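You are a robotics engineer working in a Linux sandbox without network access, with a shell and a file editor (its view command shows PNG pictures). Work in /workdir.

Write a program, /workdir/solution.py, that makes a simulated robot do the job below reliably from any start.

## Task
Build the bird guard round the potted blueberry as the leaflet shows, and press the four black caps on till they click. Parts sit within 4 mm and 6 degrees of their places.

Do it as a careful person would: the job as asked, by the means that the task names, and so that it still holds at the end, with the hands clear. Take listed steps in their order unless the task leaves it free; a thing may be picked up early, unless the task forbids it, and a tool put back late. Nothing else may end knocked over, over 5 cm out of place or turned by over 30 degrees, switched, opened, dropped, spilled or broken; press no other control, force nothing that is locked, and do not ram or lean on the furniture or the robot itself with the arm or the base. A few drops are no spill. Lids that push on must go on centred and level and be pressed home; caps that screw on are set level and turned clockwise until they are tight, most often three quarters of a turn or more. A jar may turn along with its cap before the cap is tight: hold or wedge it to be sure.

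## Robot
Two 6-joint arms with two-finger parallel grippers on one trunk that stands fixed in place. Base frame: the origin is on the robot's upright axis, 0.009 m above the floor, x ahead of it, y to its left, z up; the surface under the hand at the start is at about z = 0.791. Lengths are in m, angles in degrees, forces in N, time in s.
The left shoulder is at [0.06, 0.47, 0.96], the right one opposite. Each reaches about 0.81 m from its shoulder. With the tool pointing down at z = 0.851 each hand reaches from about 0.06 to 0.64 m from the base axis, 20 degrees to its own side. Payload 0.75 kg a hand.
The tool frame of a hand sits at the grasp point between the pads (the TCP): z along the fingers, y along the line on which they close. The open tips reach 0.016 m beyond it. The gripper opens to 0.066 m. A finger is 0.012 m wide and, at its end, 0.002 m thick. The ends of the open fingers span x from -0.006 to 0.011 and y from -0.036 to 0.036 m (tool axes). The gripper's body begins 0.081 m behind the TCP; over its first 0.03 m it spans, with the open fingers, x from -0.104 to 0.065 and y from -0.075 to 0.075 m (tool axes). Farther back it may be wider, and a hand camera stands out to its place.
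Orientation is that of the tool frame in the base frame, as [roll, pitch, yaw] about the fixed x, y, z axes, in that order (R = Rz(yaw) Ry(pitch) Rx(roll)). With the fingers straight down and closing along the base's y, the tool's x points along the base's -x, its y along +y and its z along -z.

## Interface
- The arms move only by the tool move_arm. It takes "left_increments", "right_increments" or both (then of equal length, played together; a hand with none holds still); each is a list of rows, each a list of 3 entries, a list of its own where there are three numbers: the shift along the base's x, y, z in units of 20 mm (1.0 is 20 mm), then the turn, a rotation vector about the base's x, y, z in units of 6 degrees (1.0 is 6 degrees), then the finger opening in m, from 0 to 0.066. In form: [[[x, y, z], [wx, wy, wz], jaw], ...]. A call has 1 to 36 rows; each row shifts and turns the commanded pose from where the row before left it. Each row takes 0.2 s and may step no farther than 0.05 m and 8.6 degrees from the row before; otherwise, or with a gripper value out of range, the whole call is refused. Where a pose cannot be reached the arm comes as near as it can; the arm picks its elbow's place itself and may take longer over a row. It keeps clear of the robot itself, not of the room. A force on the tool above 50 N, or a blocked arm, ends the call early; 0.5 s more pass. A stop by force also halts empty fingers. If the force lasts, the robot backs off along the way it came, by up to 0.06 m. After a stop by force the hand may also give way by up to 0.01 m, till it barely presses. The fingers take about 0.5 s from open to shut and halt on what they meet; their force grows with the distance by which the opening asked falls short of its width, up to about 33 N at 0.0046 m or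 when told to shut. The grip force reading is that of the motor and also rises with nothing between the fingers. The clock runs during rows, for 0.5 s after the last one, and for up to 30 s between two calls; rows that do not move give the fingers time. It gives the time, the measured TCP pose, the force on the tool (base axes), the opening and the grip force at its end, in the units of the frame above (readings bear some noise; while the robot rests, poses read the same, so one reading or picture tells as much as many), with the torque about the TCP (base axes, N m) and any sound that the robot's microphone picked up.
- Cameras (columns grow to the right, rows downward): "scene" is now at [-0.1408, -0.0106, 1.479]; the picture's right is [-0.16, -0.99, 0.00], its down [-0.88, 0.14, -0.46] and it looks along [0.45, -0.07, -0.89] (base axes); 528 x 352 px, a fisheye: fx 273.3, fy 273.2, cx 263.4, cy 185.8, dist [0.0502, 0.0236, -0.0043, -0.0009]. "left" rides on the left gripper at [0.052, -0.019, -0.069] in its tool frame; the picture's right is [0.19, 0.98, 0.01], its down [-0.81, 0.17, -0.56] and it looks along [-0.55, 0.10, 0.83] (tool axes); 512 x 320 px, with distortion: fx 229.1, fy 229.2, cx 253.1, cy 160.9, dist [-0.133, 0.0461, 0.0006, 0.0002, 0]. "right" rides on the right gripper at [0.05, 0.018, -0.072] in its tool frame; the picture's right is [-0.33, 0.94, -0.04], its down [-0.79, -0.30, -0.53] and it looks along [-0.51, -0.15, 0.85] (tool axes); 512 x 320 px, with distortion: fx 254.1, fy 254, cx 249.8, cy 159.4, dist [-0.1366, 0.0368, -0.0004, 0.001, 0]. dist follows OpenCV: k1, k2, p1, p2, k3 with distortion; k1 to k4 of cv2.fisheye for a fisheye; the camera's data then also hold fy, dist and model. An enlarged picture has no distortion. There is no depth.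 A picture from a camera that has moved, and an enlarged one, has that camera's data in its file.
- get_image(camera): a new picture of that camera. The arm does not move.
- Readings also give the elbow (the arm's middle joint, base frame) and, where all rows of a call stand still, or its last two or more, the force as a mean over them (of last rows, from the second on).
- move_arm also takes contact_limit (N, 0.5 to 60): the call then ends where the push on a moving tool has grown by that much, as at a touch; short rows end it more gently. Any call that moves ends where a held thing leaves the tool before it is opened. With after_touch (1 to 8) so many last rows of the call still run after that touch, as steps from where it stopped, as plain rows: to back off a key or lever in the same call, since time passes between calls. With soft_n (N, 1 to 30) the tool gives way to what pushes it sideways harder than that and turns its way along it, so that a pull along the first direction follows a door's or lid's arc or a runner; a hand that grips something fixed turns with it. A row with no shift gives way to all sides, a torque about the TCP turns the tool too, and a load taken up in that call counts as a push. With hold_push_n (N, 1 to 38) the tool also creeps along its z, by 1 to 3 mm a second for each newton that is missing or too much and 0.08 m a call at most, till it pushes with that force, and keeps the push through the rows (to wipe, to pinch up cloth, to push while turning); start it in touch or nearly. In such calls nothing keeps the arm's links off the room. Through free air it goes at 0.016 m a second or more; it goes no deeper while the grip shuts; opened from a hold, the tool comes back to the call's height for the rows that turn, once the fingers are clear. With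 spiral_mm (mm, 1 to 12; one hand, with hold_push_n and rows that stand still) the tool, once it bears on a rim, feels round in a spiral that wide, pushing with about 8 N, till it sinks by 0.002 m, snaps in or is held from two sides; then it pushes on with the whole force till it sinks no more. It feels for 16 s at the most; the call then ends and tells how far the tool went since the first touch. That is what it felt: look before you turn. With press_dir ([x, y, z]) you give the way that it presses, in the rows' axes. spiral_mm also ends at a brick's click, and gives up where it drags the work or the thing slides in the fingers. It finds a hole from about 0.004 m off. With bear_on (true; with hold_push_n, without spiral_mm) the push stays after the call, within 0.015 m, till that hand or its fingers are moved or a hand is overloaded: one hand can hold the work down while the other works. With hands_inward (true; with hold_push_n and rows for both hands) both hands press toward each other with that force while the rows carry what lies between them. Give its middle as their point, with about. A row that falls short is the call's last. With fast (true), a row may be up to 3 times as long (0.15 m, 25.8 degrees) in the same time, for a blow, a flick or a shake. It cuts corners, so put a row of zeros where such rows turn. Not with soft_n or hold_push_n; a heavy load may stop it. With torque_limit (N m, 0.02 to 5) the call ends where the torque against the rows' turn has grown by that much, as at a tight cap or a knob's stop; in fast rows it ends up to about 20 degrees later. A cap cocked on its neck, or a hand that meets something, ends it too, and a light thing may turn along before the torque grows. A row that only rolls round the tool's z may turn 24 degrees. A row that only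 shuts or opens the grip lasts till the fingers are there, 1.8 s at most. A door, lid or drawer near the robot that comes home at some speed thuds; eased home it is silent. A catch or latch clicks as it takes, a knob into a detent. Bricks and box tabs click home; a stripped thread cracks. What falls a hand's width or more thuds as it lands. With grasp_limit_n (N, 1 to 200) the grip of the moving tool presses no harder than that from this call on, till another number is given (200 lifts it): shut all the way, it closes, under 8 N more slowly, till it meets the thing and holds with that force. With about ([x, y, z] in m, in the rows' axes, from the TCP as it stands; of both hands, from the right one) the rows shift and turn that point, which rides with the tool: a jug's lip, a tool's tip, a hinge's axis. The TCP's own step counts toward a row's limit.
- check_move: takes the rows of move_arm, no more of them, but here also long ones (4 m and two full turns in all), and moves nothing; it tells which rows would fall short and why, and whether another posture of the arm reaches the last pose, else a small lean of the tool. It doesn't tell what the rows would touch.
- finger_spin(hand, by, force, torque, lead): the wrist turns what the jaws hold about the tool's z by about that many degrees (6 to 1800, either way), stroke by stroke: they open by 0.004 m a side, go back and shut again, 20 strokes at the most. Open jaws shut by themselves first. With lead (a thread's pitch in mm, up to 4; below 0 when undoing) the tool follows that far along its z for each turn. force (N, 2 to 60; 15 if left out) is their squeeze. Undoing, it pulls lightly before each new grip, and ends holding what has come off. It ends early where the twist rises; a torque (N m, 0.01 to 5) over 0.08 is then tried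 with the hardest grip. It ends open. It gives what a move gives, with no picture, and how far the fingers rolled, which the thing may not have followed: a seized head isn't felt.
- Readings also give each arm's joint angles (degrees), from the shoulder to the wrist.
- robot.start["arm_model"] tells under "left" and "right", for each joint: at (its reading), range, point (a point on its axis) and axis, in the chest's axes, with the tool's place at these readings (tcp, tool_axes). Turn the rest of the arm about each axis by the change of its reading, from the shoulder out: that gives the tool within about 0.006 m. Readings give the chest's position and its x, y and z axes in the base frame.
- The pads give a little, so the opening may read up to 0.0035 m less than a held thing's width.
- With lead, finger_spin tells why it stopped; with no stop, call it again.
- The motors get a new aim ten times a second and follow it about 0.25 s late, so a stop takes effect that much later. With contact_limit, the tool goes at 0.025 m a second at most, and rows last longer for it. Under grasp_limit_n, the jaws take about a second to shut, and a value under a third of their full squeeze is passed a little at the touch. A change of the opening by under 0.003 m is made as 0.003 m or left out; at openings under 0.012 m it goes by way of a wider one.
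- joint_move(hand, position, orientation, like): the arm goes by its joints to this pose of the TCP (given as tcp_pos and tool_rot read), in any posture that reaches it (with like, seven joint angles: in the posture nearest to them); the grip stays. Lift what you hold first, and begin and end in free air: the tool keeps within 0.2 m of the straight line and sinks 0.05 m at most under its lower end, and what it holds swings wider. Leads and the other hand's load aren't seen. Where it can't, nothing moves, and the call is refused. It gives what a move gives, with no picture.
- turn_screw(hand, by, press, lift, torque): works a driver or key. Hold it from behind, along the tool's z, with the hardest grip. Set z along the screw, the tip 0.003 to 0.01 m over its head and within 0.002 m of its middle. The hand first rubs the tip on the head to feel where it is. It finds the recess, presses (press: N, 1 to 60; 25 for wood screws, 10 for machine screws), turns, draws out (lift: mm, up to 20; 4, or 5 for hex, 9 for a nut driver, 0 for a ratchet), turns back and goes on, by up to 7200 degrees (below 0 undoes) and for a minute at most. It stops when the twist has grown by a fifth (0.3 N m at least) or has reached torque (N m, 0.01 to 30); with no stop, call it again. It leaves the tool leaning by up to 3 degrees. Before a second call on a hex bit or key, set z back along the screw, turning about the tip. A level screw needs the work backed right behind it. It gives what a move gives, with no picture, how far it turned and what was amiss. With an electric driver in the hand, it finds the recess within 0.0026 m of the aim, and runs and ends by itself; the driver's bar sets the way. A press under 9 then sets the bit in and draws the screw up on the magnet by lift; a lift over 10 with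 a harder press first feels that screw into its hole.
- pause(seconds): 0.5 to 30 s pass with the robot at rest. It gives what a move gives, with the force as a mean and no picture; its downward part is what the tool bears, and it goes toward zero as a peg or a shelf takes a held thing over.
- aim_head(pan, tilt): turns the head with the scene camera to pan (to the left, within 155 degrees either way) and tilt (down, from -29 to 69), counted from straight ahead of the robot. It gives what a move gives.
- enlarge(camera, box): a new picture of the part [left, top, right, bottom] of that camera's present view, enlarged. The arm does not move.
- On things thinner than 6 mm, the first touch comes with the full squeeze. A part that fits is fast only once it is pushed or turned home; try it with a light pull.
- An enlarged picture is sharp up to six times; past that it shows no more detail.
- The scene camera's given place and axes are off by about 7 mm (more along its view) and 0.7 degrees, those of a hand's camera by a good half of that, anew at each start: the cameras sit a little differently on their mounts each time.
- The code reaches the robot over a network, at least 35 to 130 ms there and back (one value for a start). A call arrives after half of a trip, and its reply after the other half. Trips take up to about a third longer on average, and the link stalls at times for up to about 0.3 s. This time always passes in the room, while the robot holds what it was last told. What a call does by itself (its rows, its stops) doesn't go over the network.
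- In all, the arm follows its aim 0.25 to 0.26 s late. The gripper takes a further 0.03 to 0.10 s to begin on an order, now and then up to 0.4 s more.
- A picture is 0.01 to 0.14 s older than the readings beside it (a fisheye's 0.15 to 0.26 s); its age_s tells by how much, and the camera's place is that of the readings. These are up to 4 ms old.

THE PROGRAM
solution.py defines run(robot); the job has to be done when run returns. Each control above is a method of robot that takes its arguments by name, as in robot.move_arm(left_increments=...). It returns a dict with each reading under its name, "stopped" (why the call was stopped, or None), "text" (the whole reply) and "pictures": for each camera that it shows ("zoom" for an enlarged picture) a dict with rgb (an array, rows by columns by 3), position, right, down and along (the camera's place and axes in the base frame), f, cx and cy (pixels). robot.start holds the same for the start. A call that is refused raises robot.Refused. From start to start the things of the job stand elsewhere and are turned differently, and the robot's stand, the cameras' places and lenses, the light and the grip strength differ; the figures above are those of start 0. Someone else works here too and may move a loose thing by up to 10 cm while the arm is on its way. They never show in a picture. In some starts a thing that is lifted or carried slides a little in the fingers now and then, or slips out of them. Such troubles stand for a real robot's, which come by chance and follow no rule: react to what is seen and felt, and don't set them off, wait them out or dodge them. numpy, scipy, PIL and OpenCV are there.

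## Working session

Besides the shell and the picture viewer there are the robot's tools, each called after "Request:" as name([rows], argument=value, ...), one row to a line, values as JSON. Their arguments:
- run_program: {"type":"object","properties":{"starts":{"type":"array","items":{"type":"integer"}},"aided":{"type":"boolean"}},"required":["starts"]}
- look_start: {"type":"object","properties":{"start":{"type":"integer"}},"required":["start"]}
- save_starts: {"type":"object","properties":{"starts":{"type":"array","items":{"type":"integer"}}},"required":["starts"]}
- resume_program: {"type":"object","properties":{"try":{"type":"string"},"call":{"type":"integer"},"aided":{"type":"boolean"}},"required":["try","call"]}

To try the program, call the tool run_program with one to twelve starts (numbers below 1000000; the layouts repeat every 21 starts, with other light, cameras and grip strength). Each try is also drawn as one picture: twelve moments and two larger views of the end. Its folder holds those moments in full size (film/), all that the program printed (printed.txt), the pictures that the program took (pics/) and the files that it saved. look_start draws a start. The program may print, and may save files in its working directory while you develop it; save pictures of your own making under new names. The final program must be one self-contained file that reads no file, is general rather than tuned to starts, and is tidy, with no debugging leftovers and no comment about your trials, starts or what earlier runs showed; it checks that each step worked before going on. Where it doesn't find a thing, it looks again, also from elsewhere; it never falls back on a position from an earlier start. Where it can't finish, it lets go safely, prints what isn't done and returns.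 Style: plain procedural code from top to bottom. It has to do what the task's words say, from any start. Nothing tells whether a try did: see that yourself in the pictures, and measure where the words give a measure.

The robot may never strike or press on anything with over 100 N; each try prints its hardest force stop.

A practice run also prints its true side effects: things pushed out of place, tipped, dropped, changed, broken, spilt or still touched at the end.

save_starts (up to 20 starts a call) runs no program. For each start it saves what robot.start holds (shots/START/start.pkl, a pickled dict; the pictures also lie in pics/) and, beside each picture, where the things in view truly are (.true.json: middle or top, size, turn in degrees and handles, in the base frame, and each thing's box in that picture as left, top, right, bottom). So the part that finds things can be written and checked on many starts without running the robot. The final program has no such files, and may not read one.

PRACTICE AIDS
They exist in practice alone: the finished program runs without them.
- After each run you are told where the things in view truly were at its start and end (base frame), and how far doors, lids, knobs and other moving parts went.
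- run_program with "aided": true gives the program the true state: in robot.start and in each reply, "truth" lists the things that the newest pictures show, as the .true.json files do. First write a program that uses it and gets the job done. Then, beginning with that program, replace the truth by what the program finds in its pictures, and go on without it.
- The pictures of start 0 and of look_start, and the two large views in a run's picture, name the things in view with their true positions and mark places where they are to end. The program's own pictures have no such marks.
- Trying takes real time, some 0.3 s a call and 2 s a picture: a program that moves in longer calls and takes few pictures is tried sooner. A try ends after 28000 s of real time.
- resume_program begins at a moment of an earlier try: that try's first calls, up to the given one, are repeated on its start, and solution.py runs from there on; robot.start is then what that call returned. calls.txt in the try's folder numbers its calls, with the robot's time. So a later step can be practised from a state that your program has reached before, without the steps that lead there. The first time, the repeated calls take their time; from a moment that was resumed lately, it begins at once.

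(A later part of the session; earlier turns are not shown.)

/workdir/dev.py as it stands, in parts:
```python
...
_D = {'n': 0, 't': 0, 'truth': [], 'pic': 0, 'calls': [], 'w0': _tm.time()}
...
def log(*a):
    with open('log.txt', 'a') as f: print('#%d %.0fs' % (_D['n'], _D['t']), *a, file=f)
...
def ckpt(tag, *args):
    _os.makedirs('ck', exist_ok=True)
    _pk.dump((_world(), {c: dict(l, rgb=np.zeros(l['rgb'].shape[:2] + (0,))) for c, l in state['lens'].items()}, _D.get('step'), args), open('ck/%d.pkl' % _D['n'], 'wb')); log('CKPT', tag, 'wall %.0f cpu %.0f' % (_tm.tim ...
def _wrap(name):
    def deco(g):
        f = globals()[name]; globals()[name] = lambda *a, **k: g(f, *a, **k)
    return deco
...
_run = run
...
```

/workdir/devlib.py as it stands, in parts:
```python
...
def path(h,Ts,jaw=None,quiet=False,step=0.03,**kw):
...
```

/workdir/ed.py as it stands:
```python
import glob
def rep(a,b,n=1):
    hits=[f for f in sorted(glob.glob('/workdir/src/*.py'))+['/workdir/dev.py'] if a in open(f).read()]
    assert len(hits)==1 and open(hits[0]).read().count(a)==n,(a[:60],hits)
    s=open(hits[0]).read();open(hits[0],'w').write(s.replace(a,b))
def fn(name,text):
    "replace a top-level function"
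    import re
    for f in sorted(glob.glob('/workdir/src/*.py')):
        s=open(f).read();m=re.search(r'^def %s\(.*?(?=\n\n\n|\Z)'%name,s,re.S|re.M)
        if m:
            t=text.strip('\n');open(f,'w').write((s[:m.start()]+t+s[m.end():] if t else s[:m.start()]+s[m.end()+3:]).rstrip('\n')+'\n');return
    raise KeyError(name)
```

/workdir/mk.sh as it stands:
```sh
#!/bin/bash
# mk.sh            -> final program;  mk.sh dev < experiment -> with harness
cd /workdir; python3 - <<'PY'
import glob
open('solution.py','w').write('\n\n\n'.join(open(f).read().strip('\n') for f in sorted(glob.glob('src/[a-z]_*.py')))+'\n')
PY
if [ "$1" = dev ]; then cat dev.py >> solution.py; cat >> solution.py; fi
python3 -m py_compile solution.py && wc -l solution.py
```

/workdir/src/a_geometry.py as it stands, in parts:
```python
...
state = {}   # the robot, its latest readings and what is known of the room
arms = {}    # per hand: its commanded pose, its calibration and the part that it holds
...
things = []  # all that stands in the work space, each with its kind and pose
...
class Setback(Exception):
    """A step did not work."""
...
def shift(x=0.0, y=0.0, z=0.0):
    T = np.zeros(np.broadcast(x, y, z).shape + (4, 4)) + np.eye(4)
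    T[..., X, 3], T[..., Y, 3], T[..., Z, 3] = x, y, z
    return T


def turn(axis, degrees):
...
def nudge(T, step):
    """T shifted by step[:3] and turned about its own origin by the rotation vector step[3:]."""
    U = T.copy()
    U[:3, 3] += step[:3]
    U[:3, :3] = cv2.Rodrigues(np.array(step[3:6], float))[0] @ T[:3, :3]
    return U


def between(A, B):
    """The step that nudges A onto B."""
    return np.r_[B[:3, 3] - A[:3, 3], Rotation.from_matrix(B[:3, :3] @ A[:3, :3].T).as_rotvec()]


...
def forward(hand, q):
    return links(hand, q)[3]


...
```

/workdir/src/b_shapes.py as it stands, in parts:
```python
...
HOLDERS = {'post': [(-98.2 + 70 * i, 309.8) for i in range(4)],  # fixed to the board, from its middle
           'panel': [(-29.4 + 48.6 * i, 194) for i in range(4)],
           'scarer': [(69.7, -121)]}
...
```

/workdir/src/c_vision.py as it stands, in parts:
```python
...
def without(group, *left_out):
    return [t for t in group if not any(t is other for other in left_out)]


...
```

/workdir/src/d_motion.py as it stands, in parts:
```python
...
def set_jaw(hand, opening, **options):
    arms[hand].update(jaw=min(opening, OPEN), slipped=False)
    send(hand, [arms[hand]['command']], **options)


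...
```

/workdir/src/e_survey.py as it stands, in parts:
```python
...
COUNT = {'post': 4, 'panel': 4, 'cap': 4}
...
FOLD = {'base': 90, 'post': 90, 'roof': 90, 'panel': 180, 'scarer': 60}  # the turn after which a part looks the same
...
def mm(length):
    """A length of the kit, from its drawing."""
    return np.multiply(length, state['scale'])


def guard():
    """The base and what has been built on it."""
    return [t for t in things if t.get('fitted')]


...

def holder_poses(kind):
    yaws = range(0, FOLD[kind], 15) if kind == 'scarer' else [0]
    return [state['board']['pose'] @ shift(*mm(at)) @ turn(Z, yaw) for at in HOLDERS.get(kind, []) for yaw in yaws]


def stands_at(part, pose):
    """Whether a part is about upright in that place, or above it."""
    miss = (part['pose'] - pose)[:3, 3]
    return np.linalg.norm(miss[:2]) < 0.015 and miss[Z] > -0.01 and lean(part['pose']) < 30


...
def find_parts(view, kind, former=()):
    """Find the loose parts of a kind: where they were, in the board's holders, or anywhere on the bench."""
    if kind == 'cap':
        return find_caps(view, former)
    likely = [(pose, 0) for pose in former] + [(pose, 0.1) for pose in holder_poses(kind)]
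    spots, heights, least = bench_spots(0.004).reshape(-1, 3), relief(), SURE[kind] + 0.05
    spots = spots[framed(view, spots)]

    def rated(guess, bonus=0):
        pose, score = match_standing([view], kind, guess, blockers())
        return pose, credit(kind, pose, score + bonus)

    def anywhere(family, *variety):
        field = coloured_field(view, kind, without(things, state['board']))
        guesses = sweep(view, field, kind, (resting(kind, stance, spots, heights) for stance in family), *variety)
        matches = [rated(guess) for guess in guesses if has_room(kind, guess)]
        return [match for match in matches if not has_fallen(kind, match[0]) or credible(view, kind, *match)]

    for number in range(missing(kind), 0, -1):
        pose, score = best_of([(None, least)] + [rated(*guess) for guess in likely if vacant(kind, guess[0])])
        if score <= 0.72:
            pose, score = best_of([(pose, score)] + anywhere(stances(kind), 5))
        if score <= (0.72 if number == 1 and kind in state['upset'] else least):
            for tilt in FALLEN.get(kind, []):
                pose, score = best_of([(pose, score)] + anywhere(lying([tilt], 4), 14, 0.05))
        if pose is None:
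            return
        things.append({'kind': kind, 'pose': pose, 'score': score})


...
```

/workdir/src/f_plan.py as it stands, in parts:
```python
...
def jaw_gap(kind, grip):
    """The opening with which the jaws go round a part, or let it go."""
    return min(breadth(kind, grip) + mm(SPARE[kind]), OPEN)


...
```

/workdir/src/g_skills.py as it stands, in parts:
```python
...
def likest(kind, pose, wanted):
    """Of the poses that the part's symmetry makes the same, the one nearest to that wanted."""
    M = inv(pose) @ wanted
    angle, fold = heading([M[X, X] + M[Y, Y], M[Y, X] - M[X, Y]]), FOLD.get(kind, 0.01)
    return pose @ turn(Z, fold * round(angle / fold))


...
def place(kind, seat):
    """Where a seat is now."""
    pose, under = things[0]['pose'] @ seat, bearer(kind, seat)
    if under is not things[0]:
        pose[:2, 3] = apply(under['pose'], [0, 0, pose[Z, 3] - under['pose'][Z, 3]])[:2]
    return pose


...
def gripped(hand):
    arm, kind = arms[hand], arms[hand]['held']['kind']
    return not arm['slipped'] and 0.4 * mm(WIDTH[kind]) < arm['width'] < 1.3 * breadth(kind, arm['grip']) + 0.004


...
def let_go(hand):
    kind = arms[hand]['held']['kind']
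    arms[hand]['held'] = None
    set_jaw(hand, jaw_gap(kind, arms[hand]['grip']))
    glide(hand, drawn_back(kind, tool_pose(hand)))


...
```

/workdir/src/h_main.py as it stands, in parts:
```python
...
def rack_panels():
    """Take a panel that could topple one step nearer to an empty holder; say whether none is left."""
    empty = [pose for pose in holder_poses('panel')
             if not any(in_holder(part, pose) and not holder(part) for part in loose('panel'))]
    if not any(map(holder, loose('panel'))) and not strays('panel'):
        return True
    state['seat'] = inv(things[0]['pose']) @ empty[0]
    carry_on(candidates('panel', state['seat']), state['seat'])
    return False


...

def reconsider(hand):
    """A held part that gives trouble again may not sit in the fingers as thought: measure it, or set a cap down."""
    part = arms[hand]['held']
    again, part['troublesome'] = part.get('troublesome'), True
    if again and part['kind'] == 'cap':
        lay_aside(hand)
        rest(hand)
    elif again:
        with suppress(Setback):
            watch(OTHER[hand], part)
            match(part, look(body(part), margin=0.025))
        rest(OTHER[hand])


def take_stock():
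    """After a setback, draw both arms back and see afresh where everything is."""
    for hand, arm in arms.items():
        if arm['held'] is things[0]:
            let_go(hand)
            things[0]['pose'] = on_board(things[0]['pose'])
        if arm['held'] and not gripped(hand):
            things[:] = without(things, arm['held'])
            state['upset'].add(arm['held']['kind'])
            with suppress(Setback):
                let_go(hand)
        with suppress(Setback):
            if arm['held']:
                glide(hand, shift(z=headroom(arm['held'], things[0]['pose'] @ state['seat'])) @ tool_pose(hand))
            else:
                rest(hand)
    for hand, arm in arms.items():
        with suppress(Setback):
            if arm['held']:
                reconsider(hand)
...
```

View /workdir/runs/042_start147/film.png

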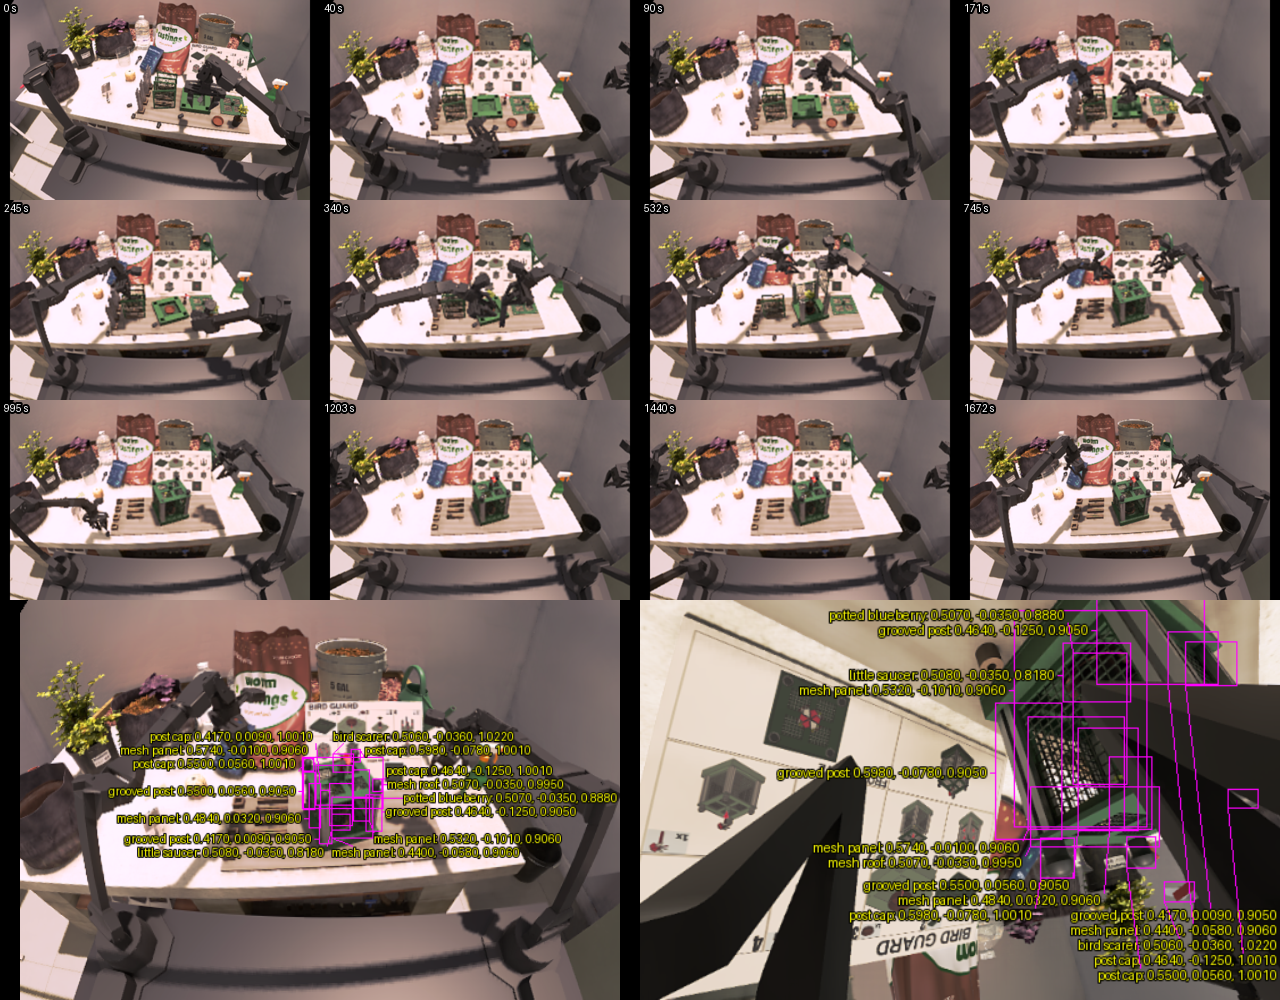

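```bash
cd /workdir && grep -h " survey " runs/0{25,26,27,28,35,36,37,40,42}_*/log.txt 2>/dev/null| grep -o "sc[0-9]*" | sort | uniq -c | tr '\n' ' '; echo; grep -l "left the tool" runs/0{2[5-9],3,4}*/log.txt | while read f; do echo "$f"; grep -B3 -m1 "!!.*left the tool" $f | cut -c1-110; grep -A3 -m1 "SETBACK.*left the tool" $f | sed 's/the [a-z]* arm was stopped.*measured one)//' | cut -c1-150; done; sed -n 1,95p src/e_survey.py | sed -n 13,68p
```

```text
      1 sc45       1 sc48       2 sc57      12 sc58       6 sc59       1 sc65       1 sc68       1 sc70       2 sc71       1 sc72       3 sc73       4 sc74       4 sc75       8 sc76       8 sc77       9 sc78      22 sc79      40 sc80      17 sc81       4 sc82       2 sc83 
runs/027_start96/log.txt
#414 585s plan left hand over 2.0 grip [ -0.  -42.9 145.7] t85 [[13, 56, 53, 88, 81, -107], [48, 19, 100, 112,
#418 594s match panel slr 0.83 [ 0.1 -0.3 -0.1  0.   0.3  0.1] err [-1.7 -4.9  0.3] lean 2.3/2
#421 598s took left panel True width 3.0 28.7 [-0.6  0.1 -0.3 -0.  -0.  -0.1]
#422 600s !! stopped in row 5 (left hand): the held thing left the tool; the commanded pose is now the measure
#422 600s SETBACK  ['advance', 'carry_on', 'lift', 'feel', 'drive', 'send']
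#432 614s survey ro73 pa93 sc75 ca84 ca84 ca80 ca79
#432 614s plan left seat 2.0 grip [ -0.  -41.8 147.2] t65 [[15, 48, 54, 67, 75, -99], [42, 31, 71, 68, 58, -89]]
#435 632s match panel sl 0.86 [ 0.4  0.2 -0.1  0.   0.   0. ] err [-1.7 -4.4  0.5] lean 1.4/1
runs/028_start109/log.txt
#123 216s plan right seat 0.0 grip [ 0.   0.  53.6] t56 [[60, 26, 112, -66, 66, 133], [58, 50, 63, -64, 36, 83
#126 223s match plant sr 0.78 [ 0.6 -1.5 -0.1 -0.1  0.   0. ] err [8.  2.7 0.8] lean 0.0/0
#129 228s took right plant True width 53.2 6.9 [ 0.8 -0.1  0.3  0.  -0.   0. ]
#130 231s !! stopped in row 8 (right hand): the held thing left the tool; the commanded pose is now the measur
#130 231s SETBACK  ['advance', 'carry_on', 'lift', 'feel', 'drive', 'send']
#140 248s survey pl89 ro70 po89 po87 po82 po76 pa84 pa83 pa79 pa84 sc80 ca68 ca62
#140 248s plan right seat 0.0 grip [ 0.   0.  53.6] t56 [[61, 25, 113, -66, 66, 134], [58, 50, 63, -64, 36, 83]]
#142 266s match plant r 0.77 [ 0.9 -1.7 -0.1 -0.1  0.   0. ] err [8.  2.4 1. ] lean 0.1/0
runs/028_start116/log.txt
#433 696s match roof sr 0.72 [ 0.1  0.3 -0.1  0.  -0.1 -0.1] err [ 2.2 -0.   0.4] lean 0.4/0
#433 696s plan right seat 0.2 grip [ 0.4  0.5 27.3] t20 [[34, 19, 73, 1, 68, -2]]
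#433 696s CKPT seat_part wall 860 cpu 75
#434 698s !! stopped in row 5 (right hand): the held thing left the tool; the commanded pose is now the measur
#434 698s SETBACK  ['advance', 'carry_on', 'seat_part', 'travel', 'drive', 'send']
#444 713s survey ro72 sc80 ca95 ca94 ca91 ca67
#444 713s plan right seat 0.1 grip [ 0.8  0.8 27.6] t20 [[1, 22, 104, 21, 40, -58], [34, 19, 72, 1, 68, -2]]
#447 729s match roof sr 0.67 [-0.1  0.  -0.   0.   0.1 -0. ] err [ 1.9 -0.6 -0.3] lean 0.1/0
runs/031_start120/log.txt
#79 174s plan left seat 0.2 grip [ -5.   -0.3 166.6] t75 [[62, 49, 58, -82, 58, 102]]
#79 174s CKPT seat_part wall 193 cpu 33
#81 182s DROP post 3 29 [310.1 210.7 961.1]
#84 186s !! stopped in row 1 (left hand): the held thing left the tool; the commanded pose is now the measured
#84 186s SETBACK  ['advance', 'carry_on', 'seat_part', 'travel', 'set_jaw', 'send']
#93 194s survey sa92 pl85 ro69 po84 po79 po71 po76 pa92 pa81 pa85 pa94 sc79 ca94 ca90 ca90
#93 194s plan left seat 0.4 grip [  0.    0.  161.8] t75 [[79, 10, 130, -84, 76, 139], [61, 50, 57, -82, 58, 101]]
#96 216s match post sl 0.65 [ 0.   0.1 -0.   0.  -0.  -0. ] err [ 0.7  1.  -0.3] lean 0.0/0
runs/031_start125/log.txt
#391 682s fallen panel sl 0.86 [ 1.   0.  -0.9 -0.  -0.   0. ] err [ 8.2 -0.4 -0.6] lean 73.3/107
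#391 682s match panel sl 0.86 [ 1.   0.  -0.9 -0.  -0.   0. ] err [ 8.2 -0.4 -0.6] lean 73.3/107
#395 688s took left panel True width 15.6 22.1 [-1.8  0.5 -1.2  0.4  1.  -0.4]
#396 690s !! stopped in row 3 (left hand): the held thing left the tool; the commanded pose is now the measure
#396 690s SETBACK  ['advance', 'carry_on', 'lift', 'feel', 'drive', 'send']
#405 700s survey sa91 pl83 ro70 pa80 sc77 ca99 ca94 ca86 ca84
#406 700s fallen panel s 0.83 [-0.1 -0.9 -0.  -0.3 -0.1 -0.6] err [ 6.9 -0.1  0.2] lean 84.2/96
#406 700s SETBACK no hand can take the panel to its place ['advance', 'carry_on', 'plan']
runs/037_start219/log.txt
#99 206s match saucer sr 0.85 [ 0.4 -0.4  0.2 -0.2  0.6  0. ] err [-1.2 -1.1 -1.5] lean 0.3/1
#99 206s plan right seat 0.5 grip [  1.3 -35.8  24.4] t19 [[52, 50, 53, -11, 61, 85]]
#99 206s CKPT seat_part wall 248 cpu 42
#100 209s !! stopped in row 8 (right hand): the held thing left the tool; the commanded pose is now the measur
#100 209s SETBACK  ['advance', 'carry_on', 'seat_part', 'travel', 'drive', 'send']
#109 217s survey sa88 pl85 ro71 po87 po84 po77 po76 pa90 pa82 pa81 pa79 sc80 ca95 ca95 ca90 ca87
#109 217s plan right seat 0.3 grip [  0.9 -36.2  25.1] t19 [[38, 43, 68, 18, 77, -66], [52, 50, 54, -11, 60, 86]]
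#112 245s match saucer sr 0.86 [ 0.5 -0.3 -0.8  0.   0.   0. ] err [-1.2 -2.  -0.2] lean 0.0/0
runs/040_start230/log.txt
#68 152s plan right seat 0.1 grip [ -0.  -21.6 138.9] t65 [[35, 42, 70, 76, 45, -93], [36, 45, 65, 74, 46, -94
#72 157s match panel slr 0.73 [-0.2 -0.1 -0.2  0.   0.1 -0. ] err [ 7.5 -0.7 -0.3] lean 4.2/4
#75 162s took right panel True width 2.4 33.5 [-0.  -0.2  0.4  0.2  0.1  0.1]
#76 164s !! stopped in row 6 (right hand): the held thing left the tool; the commanded pose is now the measure
#76 164s SETBACK  ['rack_panels', 'carry_on', 'pick_up', 'lift', 'feel', 'drive', 'send']
#86 178s survey sa90 pl77 ro74 po84 po81 po81 po81 pa81 pa78 pa75 pa85 sc78 ca87 ca85 ca79
#89 214s fallen panel sl 0.69 [  5.1  -0.5  -7.1  -0.7 -12.4   0.5] err [8.2 0.2 0. ] lean 40.2/40
#89 214s plan right seat 7.5 grip [ -0.  -60.2 138.2] t75 [[25, 59, 52, 86, 68, -68], [31, 42, 78, 94, 52, -116]]
runs/042_start147/log.txt
#637 1071s   to seat [ -3.6   1.4 -39.    0.5   2.   -0.6] base [-0.2  0.5  0.   0.3] 
#647 1078s match scarer slr 0.72 [-0.  -0.1  0.   0.1 -0.2  0.1] 
#647 1078s   to seat [  0.1   0.2 -36.8  -0.   -0.1  -0.4] base [-0.  0.  0. -0.] 
#651 1085s !! stopped in row 7 (right hand): the held thing left the tool; the commanded pose is now the measu
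#651 1085s SETBACK  ['advance', 'carry_on', 'seat_part', 'feel', 'drive', 'send']
#661 1100s survey sc48
#661 1100s SETBACK no hand can take the scarer to its place ['advance', 'carry_on', 'plan']
#667 1100s survey sc45
def colour_mask(view, colour):
    """From 0 to 1, how well each pixel has that colour."""
    if colour not in view:
        r, g, b = cv2.split(np.log(cv2.blur(view['image'], (3, 3)) / view['white']))
        light, hue = (r + g + b) / 3, np.maximum(abs(r - g), abs(b - g))
        fits = {'green': (g - r - 0.04) / 0.1, 'grey': np.minimum((0.14 - hue) / 0.06, (-0.4 - light) / 0.3),
                'red': (r - g - 0.16) / 0.1, 'black': np.minimum((0.2 - hue) / 0.08, (-0.8 - light) / 0.3)}
        view.update({name: np.clip(fit, 0, 1) for name, fit in fits.items()})
    return view[colour]


def silhouette(view, group):
    mask = np.zeros(view['image'].shape[:2], np.uint8)
    for thing in group:
        for corners in shapes[thing['kind']]['corners']:
            P = apply(projection(view) @ thing['pose'], corners)
            if P[:, Z].min() > 0.005:
                cv2.fillConvexPoly(mask, cv2.convexHull(np.int32((P[:, :2] / P[:, 2:]).round())), 1)
    return mask


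def coloured_field(view, kind, known):
    """The edge field near pixels of that kind's colour, less what the known things account for.

    A panel's mesh accounts for nothing, since another part may show before it or through it."""
    explained = silhouette(view, [t for t in known if t['kind'] != 'panel'])
    for panel in (t for t in known if t['kind'] == 'panel'):
        edges = outline(view, 'panel', panel['pose'], without(known, panel))
        ends = [project(view, apply(panel['pose'], edges[:, :3] + reach * edges[:, 3:])) for reach in (-0.005, 0.005)]
        cv2.polylines(explained, np.int32(np.stack(ends, 1).round()), False, 1, 2)
    mask = cv2.erode(colour_mask(view, COLOUR[kind]) * (1 - cv2.dilate(explained, None)), None)
    return edge_field(view, 3) * cv2.dilate(mask, np.ones((11, 11)))[..., None]


def likeness(view, pose, hiding):
    """How exactly a cap's outline lies on edges, and whether it is grey, darker than the ground and lit from above."""
    cap, eye = {'kind': 'cap', 'pose': pose}, view['eye'][:3, 3]
    _, _, miss, weight = edge_equations(view, cap, hiding, 2)
    exact = np.sum(np.sign(weight) * np.exp(-np.square(miss))) / max(len(miss), 25)
    pixels, normals, _ = draw_edges(view, pose, outline(view, 'cap', pose))
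    sides = np.float32([pixels + 3 * normals, pixels - 3 * normals])
    rim = np.diff(cv2.remap(silhouette(view, [cap]), sides, None, cv2.INTER_NEAREST).astype(int), axis=0)
    light = np.log(colours_at(view, sides)) @ [2, 0, -1]
    darker = -(rim * np.clip(np.diff(light, axis=0) / 0.2, -1, 1)).sum() / (np.abs(rim).sum() + 1)
    points = shapes['cap']['skin'][shapes['cap']['skin'][:, Z] > 0.001]
    normals = unit(points - np.minimum(points, mm(19.5)) * [0, 0, 1]) @ pose[:3, :3].T
    points = apply(pose, points)
    seen = (normals @ unit(eye - points[0]) > 0.45) & ~hidden(eye, points, hiding)
    if seen.sum() < 8:
        return 0
    pixels = np.float32(project(view, points[seen]))[None]
    shading = np.cov(np.log(colours_at(view, pixels)[0]).mean(1), normals[seen] @ [-0.3, 0, 1]) + 0.006 * np.eye(2)
    lit = shading[0, 1] / np.sqrt(shading[0, 0] * shading[1, 1])
    grey = cv2.remap(colour_mask(view, 'grey'), pixels, None, cv2.INTER_LINEAR).mean() if 'white' in view else 1
    return 0.455 * exact + 0.195 * darker + 0.15 * lit + 0.3 * (grey - 1)
```

```bash
cd /workdir && python3 - <<'EOF'
import sys; sys.path.insert(0,'/workdir')
from ed import *
fn('holder_poses','''
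def holder_poses(kind):
    return [state['board']['pose'] @ shift(*mm(at)) for at in HOLDERS.get(kind, [])]
''')
rep('''    likely = [(pose, 0) for pose in former] + [(pose, 0.1) for pose in holder_poses(kind)]
''','''    spins = turn(Z, range(0, FOLD[kind], 15) if kind == 'scarer' else [0])
    likely = [(pose @ spin, bonus) for poses, bonus in ((former, 0), (holder_poses(kind), 0.1))
              for pose in poses for spin in spins]
''')
rep('''        if arm['held'] and not gripped(hand):
            things[:] = without(things, arm['held'])
            state['upset'].add(arm['held']['kind'])
            with suppress(Setback):
                let_go(hand)
''','''        if arm['held'] and not gripped(hand):
            give_up_hold(hand)
''')
rep('''def reconsider(hand):''','''def give_up_hold(hand):
    """Open a hand that has lost its part. If that was over the seat, it is first looked for in there."""
    part = arms[hand]['held']
    kind, seat = part['kind'], place(part['kind'], state['seat'])
    things[:] = without(things, part)
    state['upset'].add(kind)
    if stands_at(part, seat):
        things.append({'kind': kind, 'pose': likest(kind, seat, part['pose'])})
    with suppress(Setback):
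        let_go(hand)


def reconsider(hand):''')
EOF
cat x_drop.py; grep -n "holder_poses" src/*.py
```

```text
def experiment(robot):
    r = np.random.default_rng(int(1e6 * abs(robot.start['left_tcp_pos'][0] * robot.start['right_tcp_pos'][2])))
    _D['drops'] = {k: (r.integers(4), r.integers(1, 4)) for k in ('post', 'panel')}
    _D['patience'] = 7
    start_up(robot); _D['armed'] = True
    steps(2, 9); log('END', len(guard()))
src/e_survey.py:247:def holder_poses(kind):
src/e_survey.py:281:    likely = [(pose @ spin, bonus) for poses, bonus in ((former, 0), (holder_poses(kind), 0.1))
src/f_plan.py:285:            if kind in HOLDERS and not any(in_holder(part, pose) for pose in holder_poses(kind))
src/h_main.py:88:    empty = [pose for pose in holder_poses('panel')
```

```bash
cd /workdir && cat > x_seatdrop.py <<'EOF'
@_wrap('feel')
def _(f, hand, *poses, **k):
    part = arms[hand]['held']
    if k.get('step') == 0.002 and part and part['kind'] in _D['drops']:
        kind = part['kind']; n, frac = _D['drops'][kind]
        if sum(t['kind'] == kind for t in guard()) == n:
            del _D['drops'][kind]
            A = forward(hand, arms[hand]['aim'])
            f(hand, nudge(A, frac * between(A, poses[0])), **k)
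            log('DROP', kind, n, frac); ckpt('drop')
            set_jaw(hand, jaw_gap(kind, arms[hand]['grip']) - 0.005); arms[hand]['slipped'] = True
            raise Setback('forced drop')
    return f(hand, *poses, **k)
def experiment(robot):
    r = np.random.default_rng(int(1e6 * abs(robot.start['left_tcp_pos'][0] * robot.start['right_tcp_pos'][2])))
    _D['drops'] = {k: (r.integers(COUNT.get(k, 1)), r.uniform(0.3, 1)) for k in ('saucer', 'plant', 'post', 'panel', 'roof', 'cap', 'scarer')}
    _D['patience'] = 16
    _run(robot); log('END', len(guard()))
EOF
./mk.sh dev < x_seatdrop.py
```

```text
2554 solution.py
```

Request:
run_program(starts=[130,135,141,147], aided=true)

```text
start 130: the program ran to its end; ended at 1421 s after 535 calls; force stops 0; side effects: none; picture: runs/043_start130/film.png
truly, at the start (base frame, m): grooved post middle [0.601, 0.34, 0.91], turned 90.0 degrees; mesh panel middle [0.608, 0.223, 0.886], turned -90.0 degrees; grooved post middle [0.53, 0.34, 0.91], turned 90.0 degrees; mesh panel middle [0.559, 0.223, 0.886], turned -90.0 degrees; grooved post middle [0.459, 0.34, 0.91], turned -86.0 degrees; mesh panel middle [0.51, 0.222, 0.886], turned -90.0 degrees; grooved post middle [0.388, 0.339, 0.91], turned 90.0 degrees; mesh panel middle [0.458, 0.222, 0.886], turned -90.0 degrees; little saucer middle [0.39, -0.113, 0.824], turned -90.0 degrees; potted blueberry middle [0.389, -0.221, 0.89], turned -90.0 degrees; mesh roof middle [0.542, -0.221, 0.831], turned -90.0 degrees; bird scarer middle [0.56, -0.097, 0.852], turned -90.0 degrees; post cap middle [0.456, 0.406, 0.814], turned -64.0 degrees; post cap middle [0.374, 0.383, 0.815], turned -1.0 degrees; guard board middle [0.489, 0.025,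 0.819], turned -90.0 degrees; guard base middle [0.527, 0.025, 0.831], turned -90.0 degrees
truly, at the end (base frame, m): grooved post middle [0.63, 0.022, 0.835], turned -178.0 degrees; mesh panel middle [0.613, 0.23, 0.886], turned -88.0 degrees; grooved post middle [0.535, 0.227, 0.826], turned -179.0 degrees; mesh panel middle [0.564, 0.228, 0.886], turned -88.0 degrees; grooved post middle [0.583, -0.063, 0.826], turned -71.0 degrees; mesh panel middle [0.506, 0.251, 0.886], turned -88.0 degrees; grooved post middle [0.51, 0.103, 0.916], turned 106.0 degrees; mesh panel middle [0.464, 0.226, 0.886], turned -88.0 degrees; little saucer middle [0.462, 0.016, 0.829], turned -31.0 degrees; potted blueberry middle [0.453, -0.066, 0.853], turned 32.0 degrees; mesh roof middle [0.555, -0.215, 0.831], turned -88.0 degrees; bird scarer middle [0.639, -0.155, 0.827], turned -108.0 degrees; post cap middle [0.456, 0.406, 0.814], turned -63.0 degrees; post cap middle [0.668, 0.246, 0.814], turned -129.0 degrees; post cap middle [0.374, 0.383, 0.815], turned -1.0 degrees; guard base middle [0.462, 0.015, 0.831], turned -74.0 degrees
Setback: forced drop.
Setback: forced drop.
Setback: forced drop.
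Setback: the post is not seen where it should be.
Setback: the post has turned in the fingers.
Setback: the post is not seen where it should be.
Setback: the right hand missed the post.
Setback: no hand can take the post to its place.
Setback: no hand can take the post to its place.
Setback: no hand can take the post to its place.
Setback: no hand can take the post to its place.
Setback: no hand can take the post to its place.
Setback: no hand can take the post to its place.
Setback: no hand can take the post to its place.
Setback: no hand can take the post to its place.
Setback: no hand can take the post to its place.
FAILED RuntimeError('too many')

start 135: the program ran to its end; ended at 834 s after 498 calls; force stops 0; side effects: none; picture: runs/043_start135/film.png
truly, at the start (base frame, m): grooved post middle [0.567, 0.342, 0.914], turned 97.0 degrees; mesh panel middle [0.583, 0.222, 0.889], turned -86.0 degrees; grooved post middle [0.494, 0.336, 0.914], turned 94.0 degrees; mesh panel middle [0.533, 0.218, 0.889], turned -86.0 degrees; grooved post middle [0.422, 0.331, 0.914], turned 94.0 degrees; mesh panel middle [0.482, 0.215, 0.889], turned -86.0 degrees; grooved post middle [0.349, 0.325, 0.914], turned 94.0 degrees; mesh panel middle [0.432, 0.211, 0.889], turned -86.0 degrees; little saucer middle [0.383, -0.137, 0.825], turned -86.0 degrees; potted blueberry middle [0.39, -0.247, 0.893], turned -86.0 degrees; mesh roof middle [0.547, -0.236, 0.833], turned -86.0 degrees; bird scarer middle [0.557, -0.109, 0.854], turned -86.0 degrees; post cap middle [0.349, 0.035, 0.828], turned 84.0 degrees; post cap middle [0.288, 0.13, 0.816], turned 138.0 degrees; post cap middle [0.301, -0.116, 0.816], turned 147.0 degrees; post cap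 middle [0.275, 0.274, 0.816], turned -180.0 degrees
truly, at the end (base frame, m): grooved post middle [0.552, 0.118, 0.92], turned 127.0 degrees; mesh panel middle [0.583, 0.222, 0.889], turned -86.0 degrees; grooved post middle [0.494, 0.336, 0.914], turned 94.0 degrees; mesh panel middle [0.533, 0.218, 0.889], turned -86.0 degrees; grooved post middle [0.378, 0.128, 0.914], turned 1.0 degrees; mesh panel middle [0.483, 0.215, 0.889], turned -86.0 degrees; grooved post middle [0.64, 0.002, 0.92], turned -53.0 degrees; mesh panel middle [0.432, 0.211, 0.889], turned -86.0 degrees; little saucer middle [0.538, 0.015, 0.831], turned 166.0 degrees; potted blueberry middle [0.538, 0.013, 0.903], turned -9.0 degrees; mesh roof middle [0.517, -0.229, 0.833], turned -86.0 degrees; bird scarer middle [0.557, -0.109, 0.854], turned -86.0 degrees; post cap middle [0.349, 0.035, 0.828], turned 84.0 degrees; post cap middle [0.288, 0.13, 0.816], turned 138.0 degrees; post cap middle [0.301, -0.116, 0.816], turned 147.0 degrees; post cap middle [0.275, 0.274, 0.816], turned -180.0 degrees
Setback: forced drop.
Setback: forced drop.
Setback: forced drop.
Setback: the right arm cannot go straight there.
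Setback: the right arm finds no clear way.
Setback: the right arm finds no clear way.
Setback: the right arm finds no clear way.
Setback: the right arm finds no clear way.
Setback: the right arm finds no clear way.
Setback: the right arm finds no clear way.
Setback: the right arm finds no clear way.
Setback: the right arm finds no clear way.
Setback: the right arm finds no clear way.
Setback: the right arm finds no clear way.
Setback: the right arm finds no clear way.
Setback: the right arm finds no clear way.
Stopped, since twenty attempts were not enough. Not fitted: post, post, post, panel, panel, panel, panel, roof, cap, cap, cap, cap, scarer.

start 141: the program ran to its end; ended at 1980 s after 603 calls; force stops 0; side effects: none; picture: runs/043_start141/film.png
truly, at the start (base frame, m): grooved post middle [0.526, 0.231, 0.902], turned 86.0 degrees; mesh panel middle [0.532, 0.109, 0.877], turned -91.0 degrees; grooved post middle [0.453, 0.232, 0.902], turned 89.0 degrees; mesh panel middle [0.481, 0.11, 0.877], turned -91.0 degrees; grooved post middle [0.379, 0.232, 0.902], turned 89.0 degrees; mesh panel middle [0.43, 0.111, 0.877], turned -91.0 degrees; grooved post middle [0.306, 0.233, 0.902], turned 89.0 degrees; mesh panel middle [0.377, 0.111, 0.877], turned -91.0 degrees; little saucer middle [0.3, -0.233, 0.812], turned -91.0 degrees; potted blueberry middle [0.29, -0.41, 0.881], turned -119.0 degrees; mesh roof middle [0.455, -0.348, 0.82], turned -91.0 degrees; bird scarer middle [0.476, -0.221, 0.841], turned -91.0 degrees; post cap middle [0.262, 0.031, 0.816], turned 57.0 degrees; post cap middle [0.534, 0.298, 0.803], turned -129.0 degrees; post cap middle [0.326, 0.036, 0.816], turned 79.0 degrees; post cap middle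 [0.222, -0.051, 0.803], turned 121.0 degrees
truly, at the end (base frame, m): grooved post middle [0.516, -0.167, 0.908], turned 89.0 degrees; mesh panel middle [0.532, 0.109, 0.877], turned -91.0 degrees; grooved post middle [0.369, -0.166, 0.908], turned -1.0 degrees; mesh panel middle [0.481, 0.11, 0.877], turned -91.0 degrees; grooved post middle [0.515, -0.28, 0.833], turned -1.0 degrees; mesh panel middle [0.43, 0.111, 0.877], turned -91.0 degrees; grooved post middle [0.518, -0.021, 0.908], turned -1.0 degrees; mesh panel middle [0.377, 0.111, 0.877], turned -91.0 degrees; little saucer middle [0.444, -0.093, 0.818], turned -142.0 degrees; potted blueberry middle [0.442, -0.093, 0.891], turned -49.0 degrees; mesh roof middle [0.455, -0.348, 0.82], turned -91.0 degrees; bird scarer middle [0.475, -0.221, 0.841], turned -91.0 degrees; post cap middle [0.262, 0.031, 0.816], turned 57.0 degrees; post cap middle [0.534, 0.298, 0.803], turned -129.0 degrees; post cap middle [0.326, 0.036, 0.816], turned 79.0 degrees; post cap middle [0.222, -0.051, 0.803], turned 121.0 degrees
Setback: forced drop.
Setback: forced drop.
Setback: forced drop.
Setback: no hand can take the post to its place.
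Setback: no hand can take the post to its place.
Setback: no hand can take the post to its place.
Setback: the post is not seen where it should be.
Setback: no hand can take the post to its place.
Setback: no hand can take the post to its place.
Setback: the post is not seen where it should be.
Setback: the post is not seen where it should be.
Setback: the post is not seen where it should be.
Setback: the post is not seen where it should be.
Setback: no hand can take the post to its place.
Setback: no hand can take the post to its place.
Setback: the post is not seen where it should be.
Stopped, since twenty attempts were not enough. Not fitted: post, panel, panel, panel, panel, roof, cap, cap, cap, cap, scarer.

start 147: the program ran to its end; ended at 2834 s after 673 calls; force stops 0; side effects: none; picture: runs/043_start147/film.png
truly, at the start (base frame, m): grooved post middle [0.589, 0.303, 0.899], turned 94.0 degrees; mesh panel middle [0.601, 0.186, 0.874], turned -86.0 degrees; grooved post middle [0.519, 0.298, 0.899], turned 94.0 degrees; mesh panel middle [0.552, 0.183, 0.874], turned -86.0 degrees; grooved post middle [0.448, 0.293, 0.899], turned 94.0 degrees; mesh panel middle [0.507, 0.179, 0.874], turned -86.0 degrees; grooved post middle [0.377, 0.287, 0.899], turned 94.0 degrees; mesh panel middle [0.439, 0.162, 0.874], turned -73.0 degrees; little saucer middle [0.41, -0.162, 0.812], turned -86.0 degrees; potted blueberry middle [0.416, -0.27, 0.879], turned -86.0 degrees; mesh roof middle [0.568, -0.26, 0.82], turned -86.0 degrees; bird scarer middle [0.578, -0.136, 0.84], turned -86.0 degrees; post cap middle [0.392, 0.055, 0.815], turned -99.0 degrees; post cap middle [0.331, 0.322, 0.803], turned -55.0 degrees; post cap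 middle [0.404, 0.378, 0.803], turned -37.0 degrees; post cap middle [0.311, 0.161, 0.803], turned -124.0 degrees
truly, at the end (base frame, m): grooved post middle [0.552, 0.06, 0.905], turned 110.0 degrees; mesh panel middle [0.601, 0.186, 0.874], turned -86.0 degrees; grooved post middle [0.381, 0.01, 0.921], turned -161.0 degrees; mesh panel middle [0.552, 0.182, 0.874], turned -86.0 degrees; grooved post middle [0.464, -0.12, 0.905], turned 19.0 degrees; mesh panel middle [0.507, 0.179, 0.874], turned -86.0 degrees; grooved post middle [0.598, -0.074, 0.905], turned -71.0 degrees; mesh panel middle [0.452, 0.171, 0.874], turned -86.0 degrees; little saucer middle [0.508, -0.03, 0.818], turned -5.0 degrees; potted blueberry middle [0.507, -0.031, 0.888], turned -36.0 degrees; mesh roof middle [0.568, -0.26, 0.82], turned -86.0 degrees; bird scarer middle [0.578, -0.136, 0.84], turned -86.0 degrees; post cap middle [0.392, 0.055, 0.816], turned -99.0 degrees; post cap middle [0.331, 0.322, 0.803], turned -55.0 degrees; post cap middle [0.404, 0.378, 0.803], turned -37.0 degrees; post cap middle [0.311, 0.161, 0.803], turned -124.0 degrees
Setback: forced drop.
Setback: forced drop.
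Setback: forced drop.
Setback: forced drop.
Setback: the post is not seen where it should be.
Setback: the post is not seen where it should be.
Setback: the post is not seen where it should be.
Setback: no hand can take the post to its place.
Setback: the post is not seen where it should be.
Setback: no hand can take the post to its place.
Setback: no hand can take the post to its place.
Setback: the post is not seen where it should be.
Setback: no hand can take the post to its place.
Setback: the post is not seen where it should be.
Setback: no hand can take the post to its place.
Setback: the post is not seen where it should be.
FAILED RuntimeError('too many')
```

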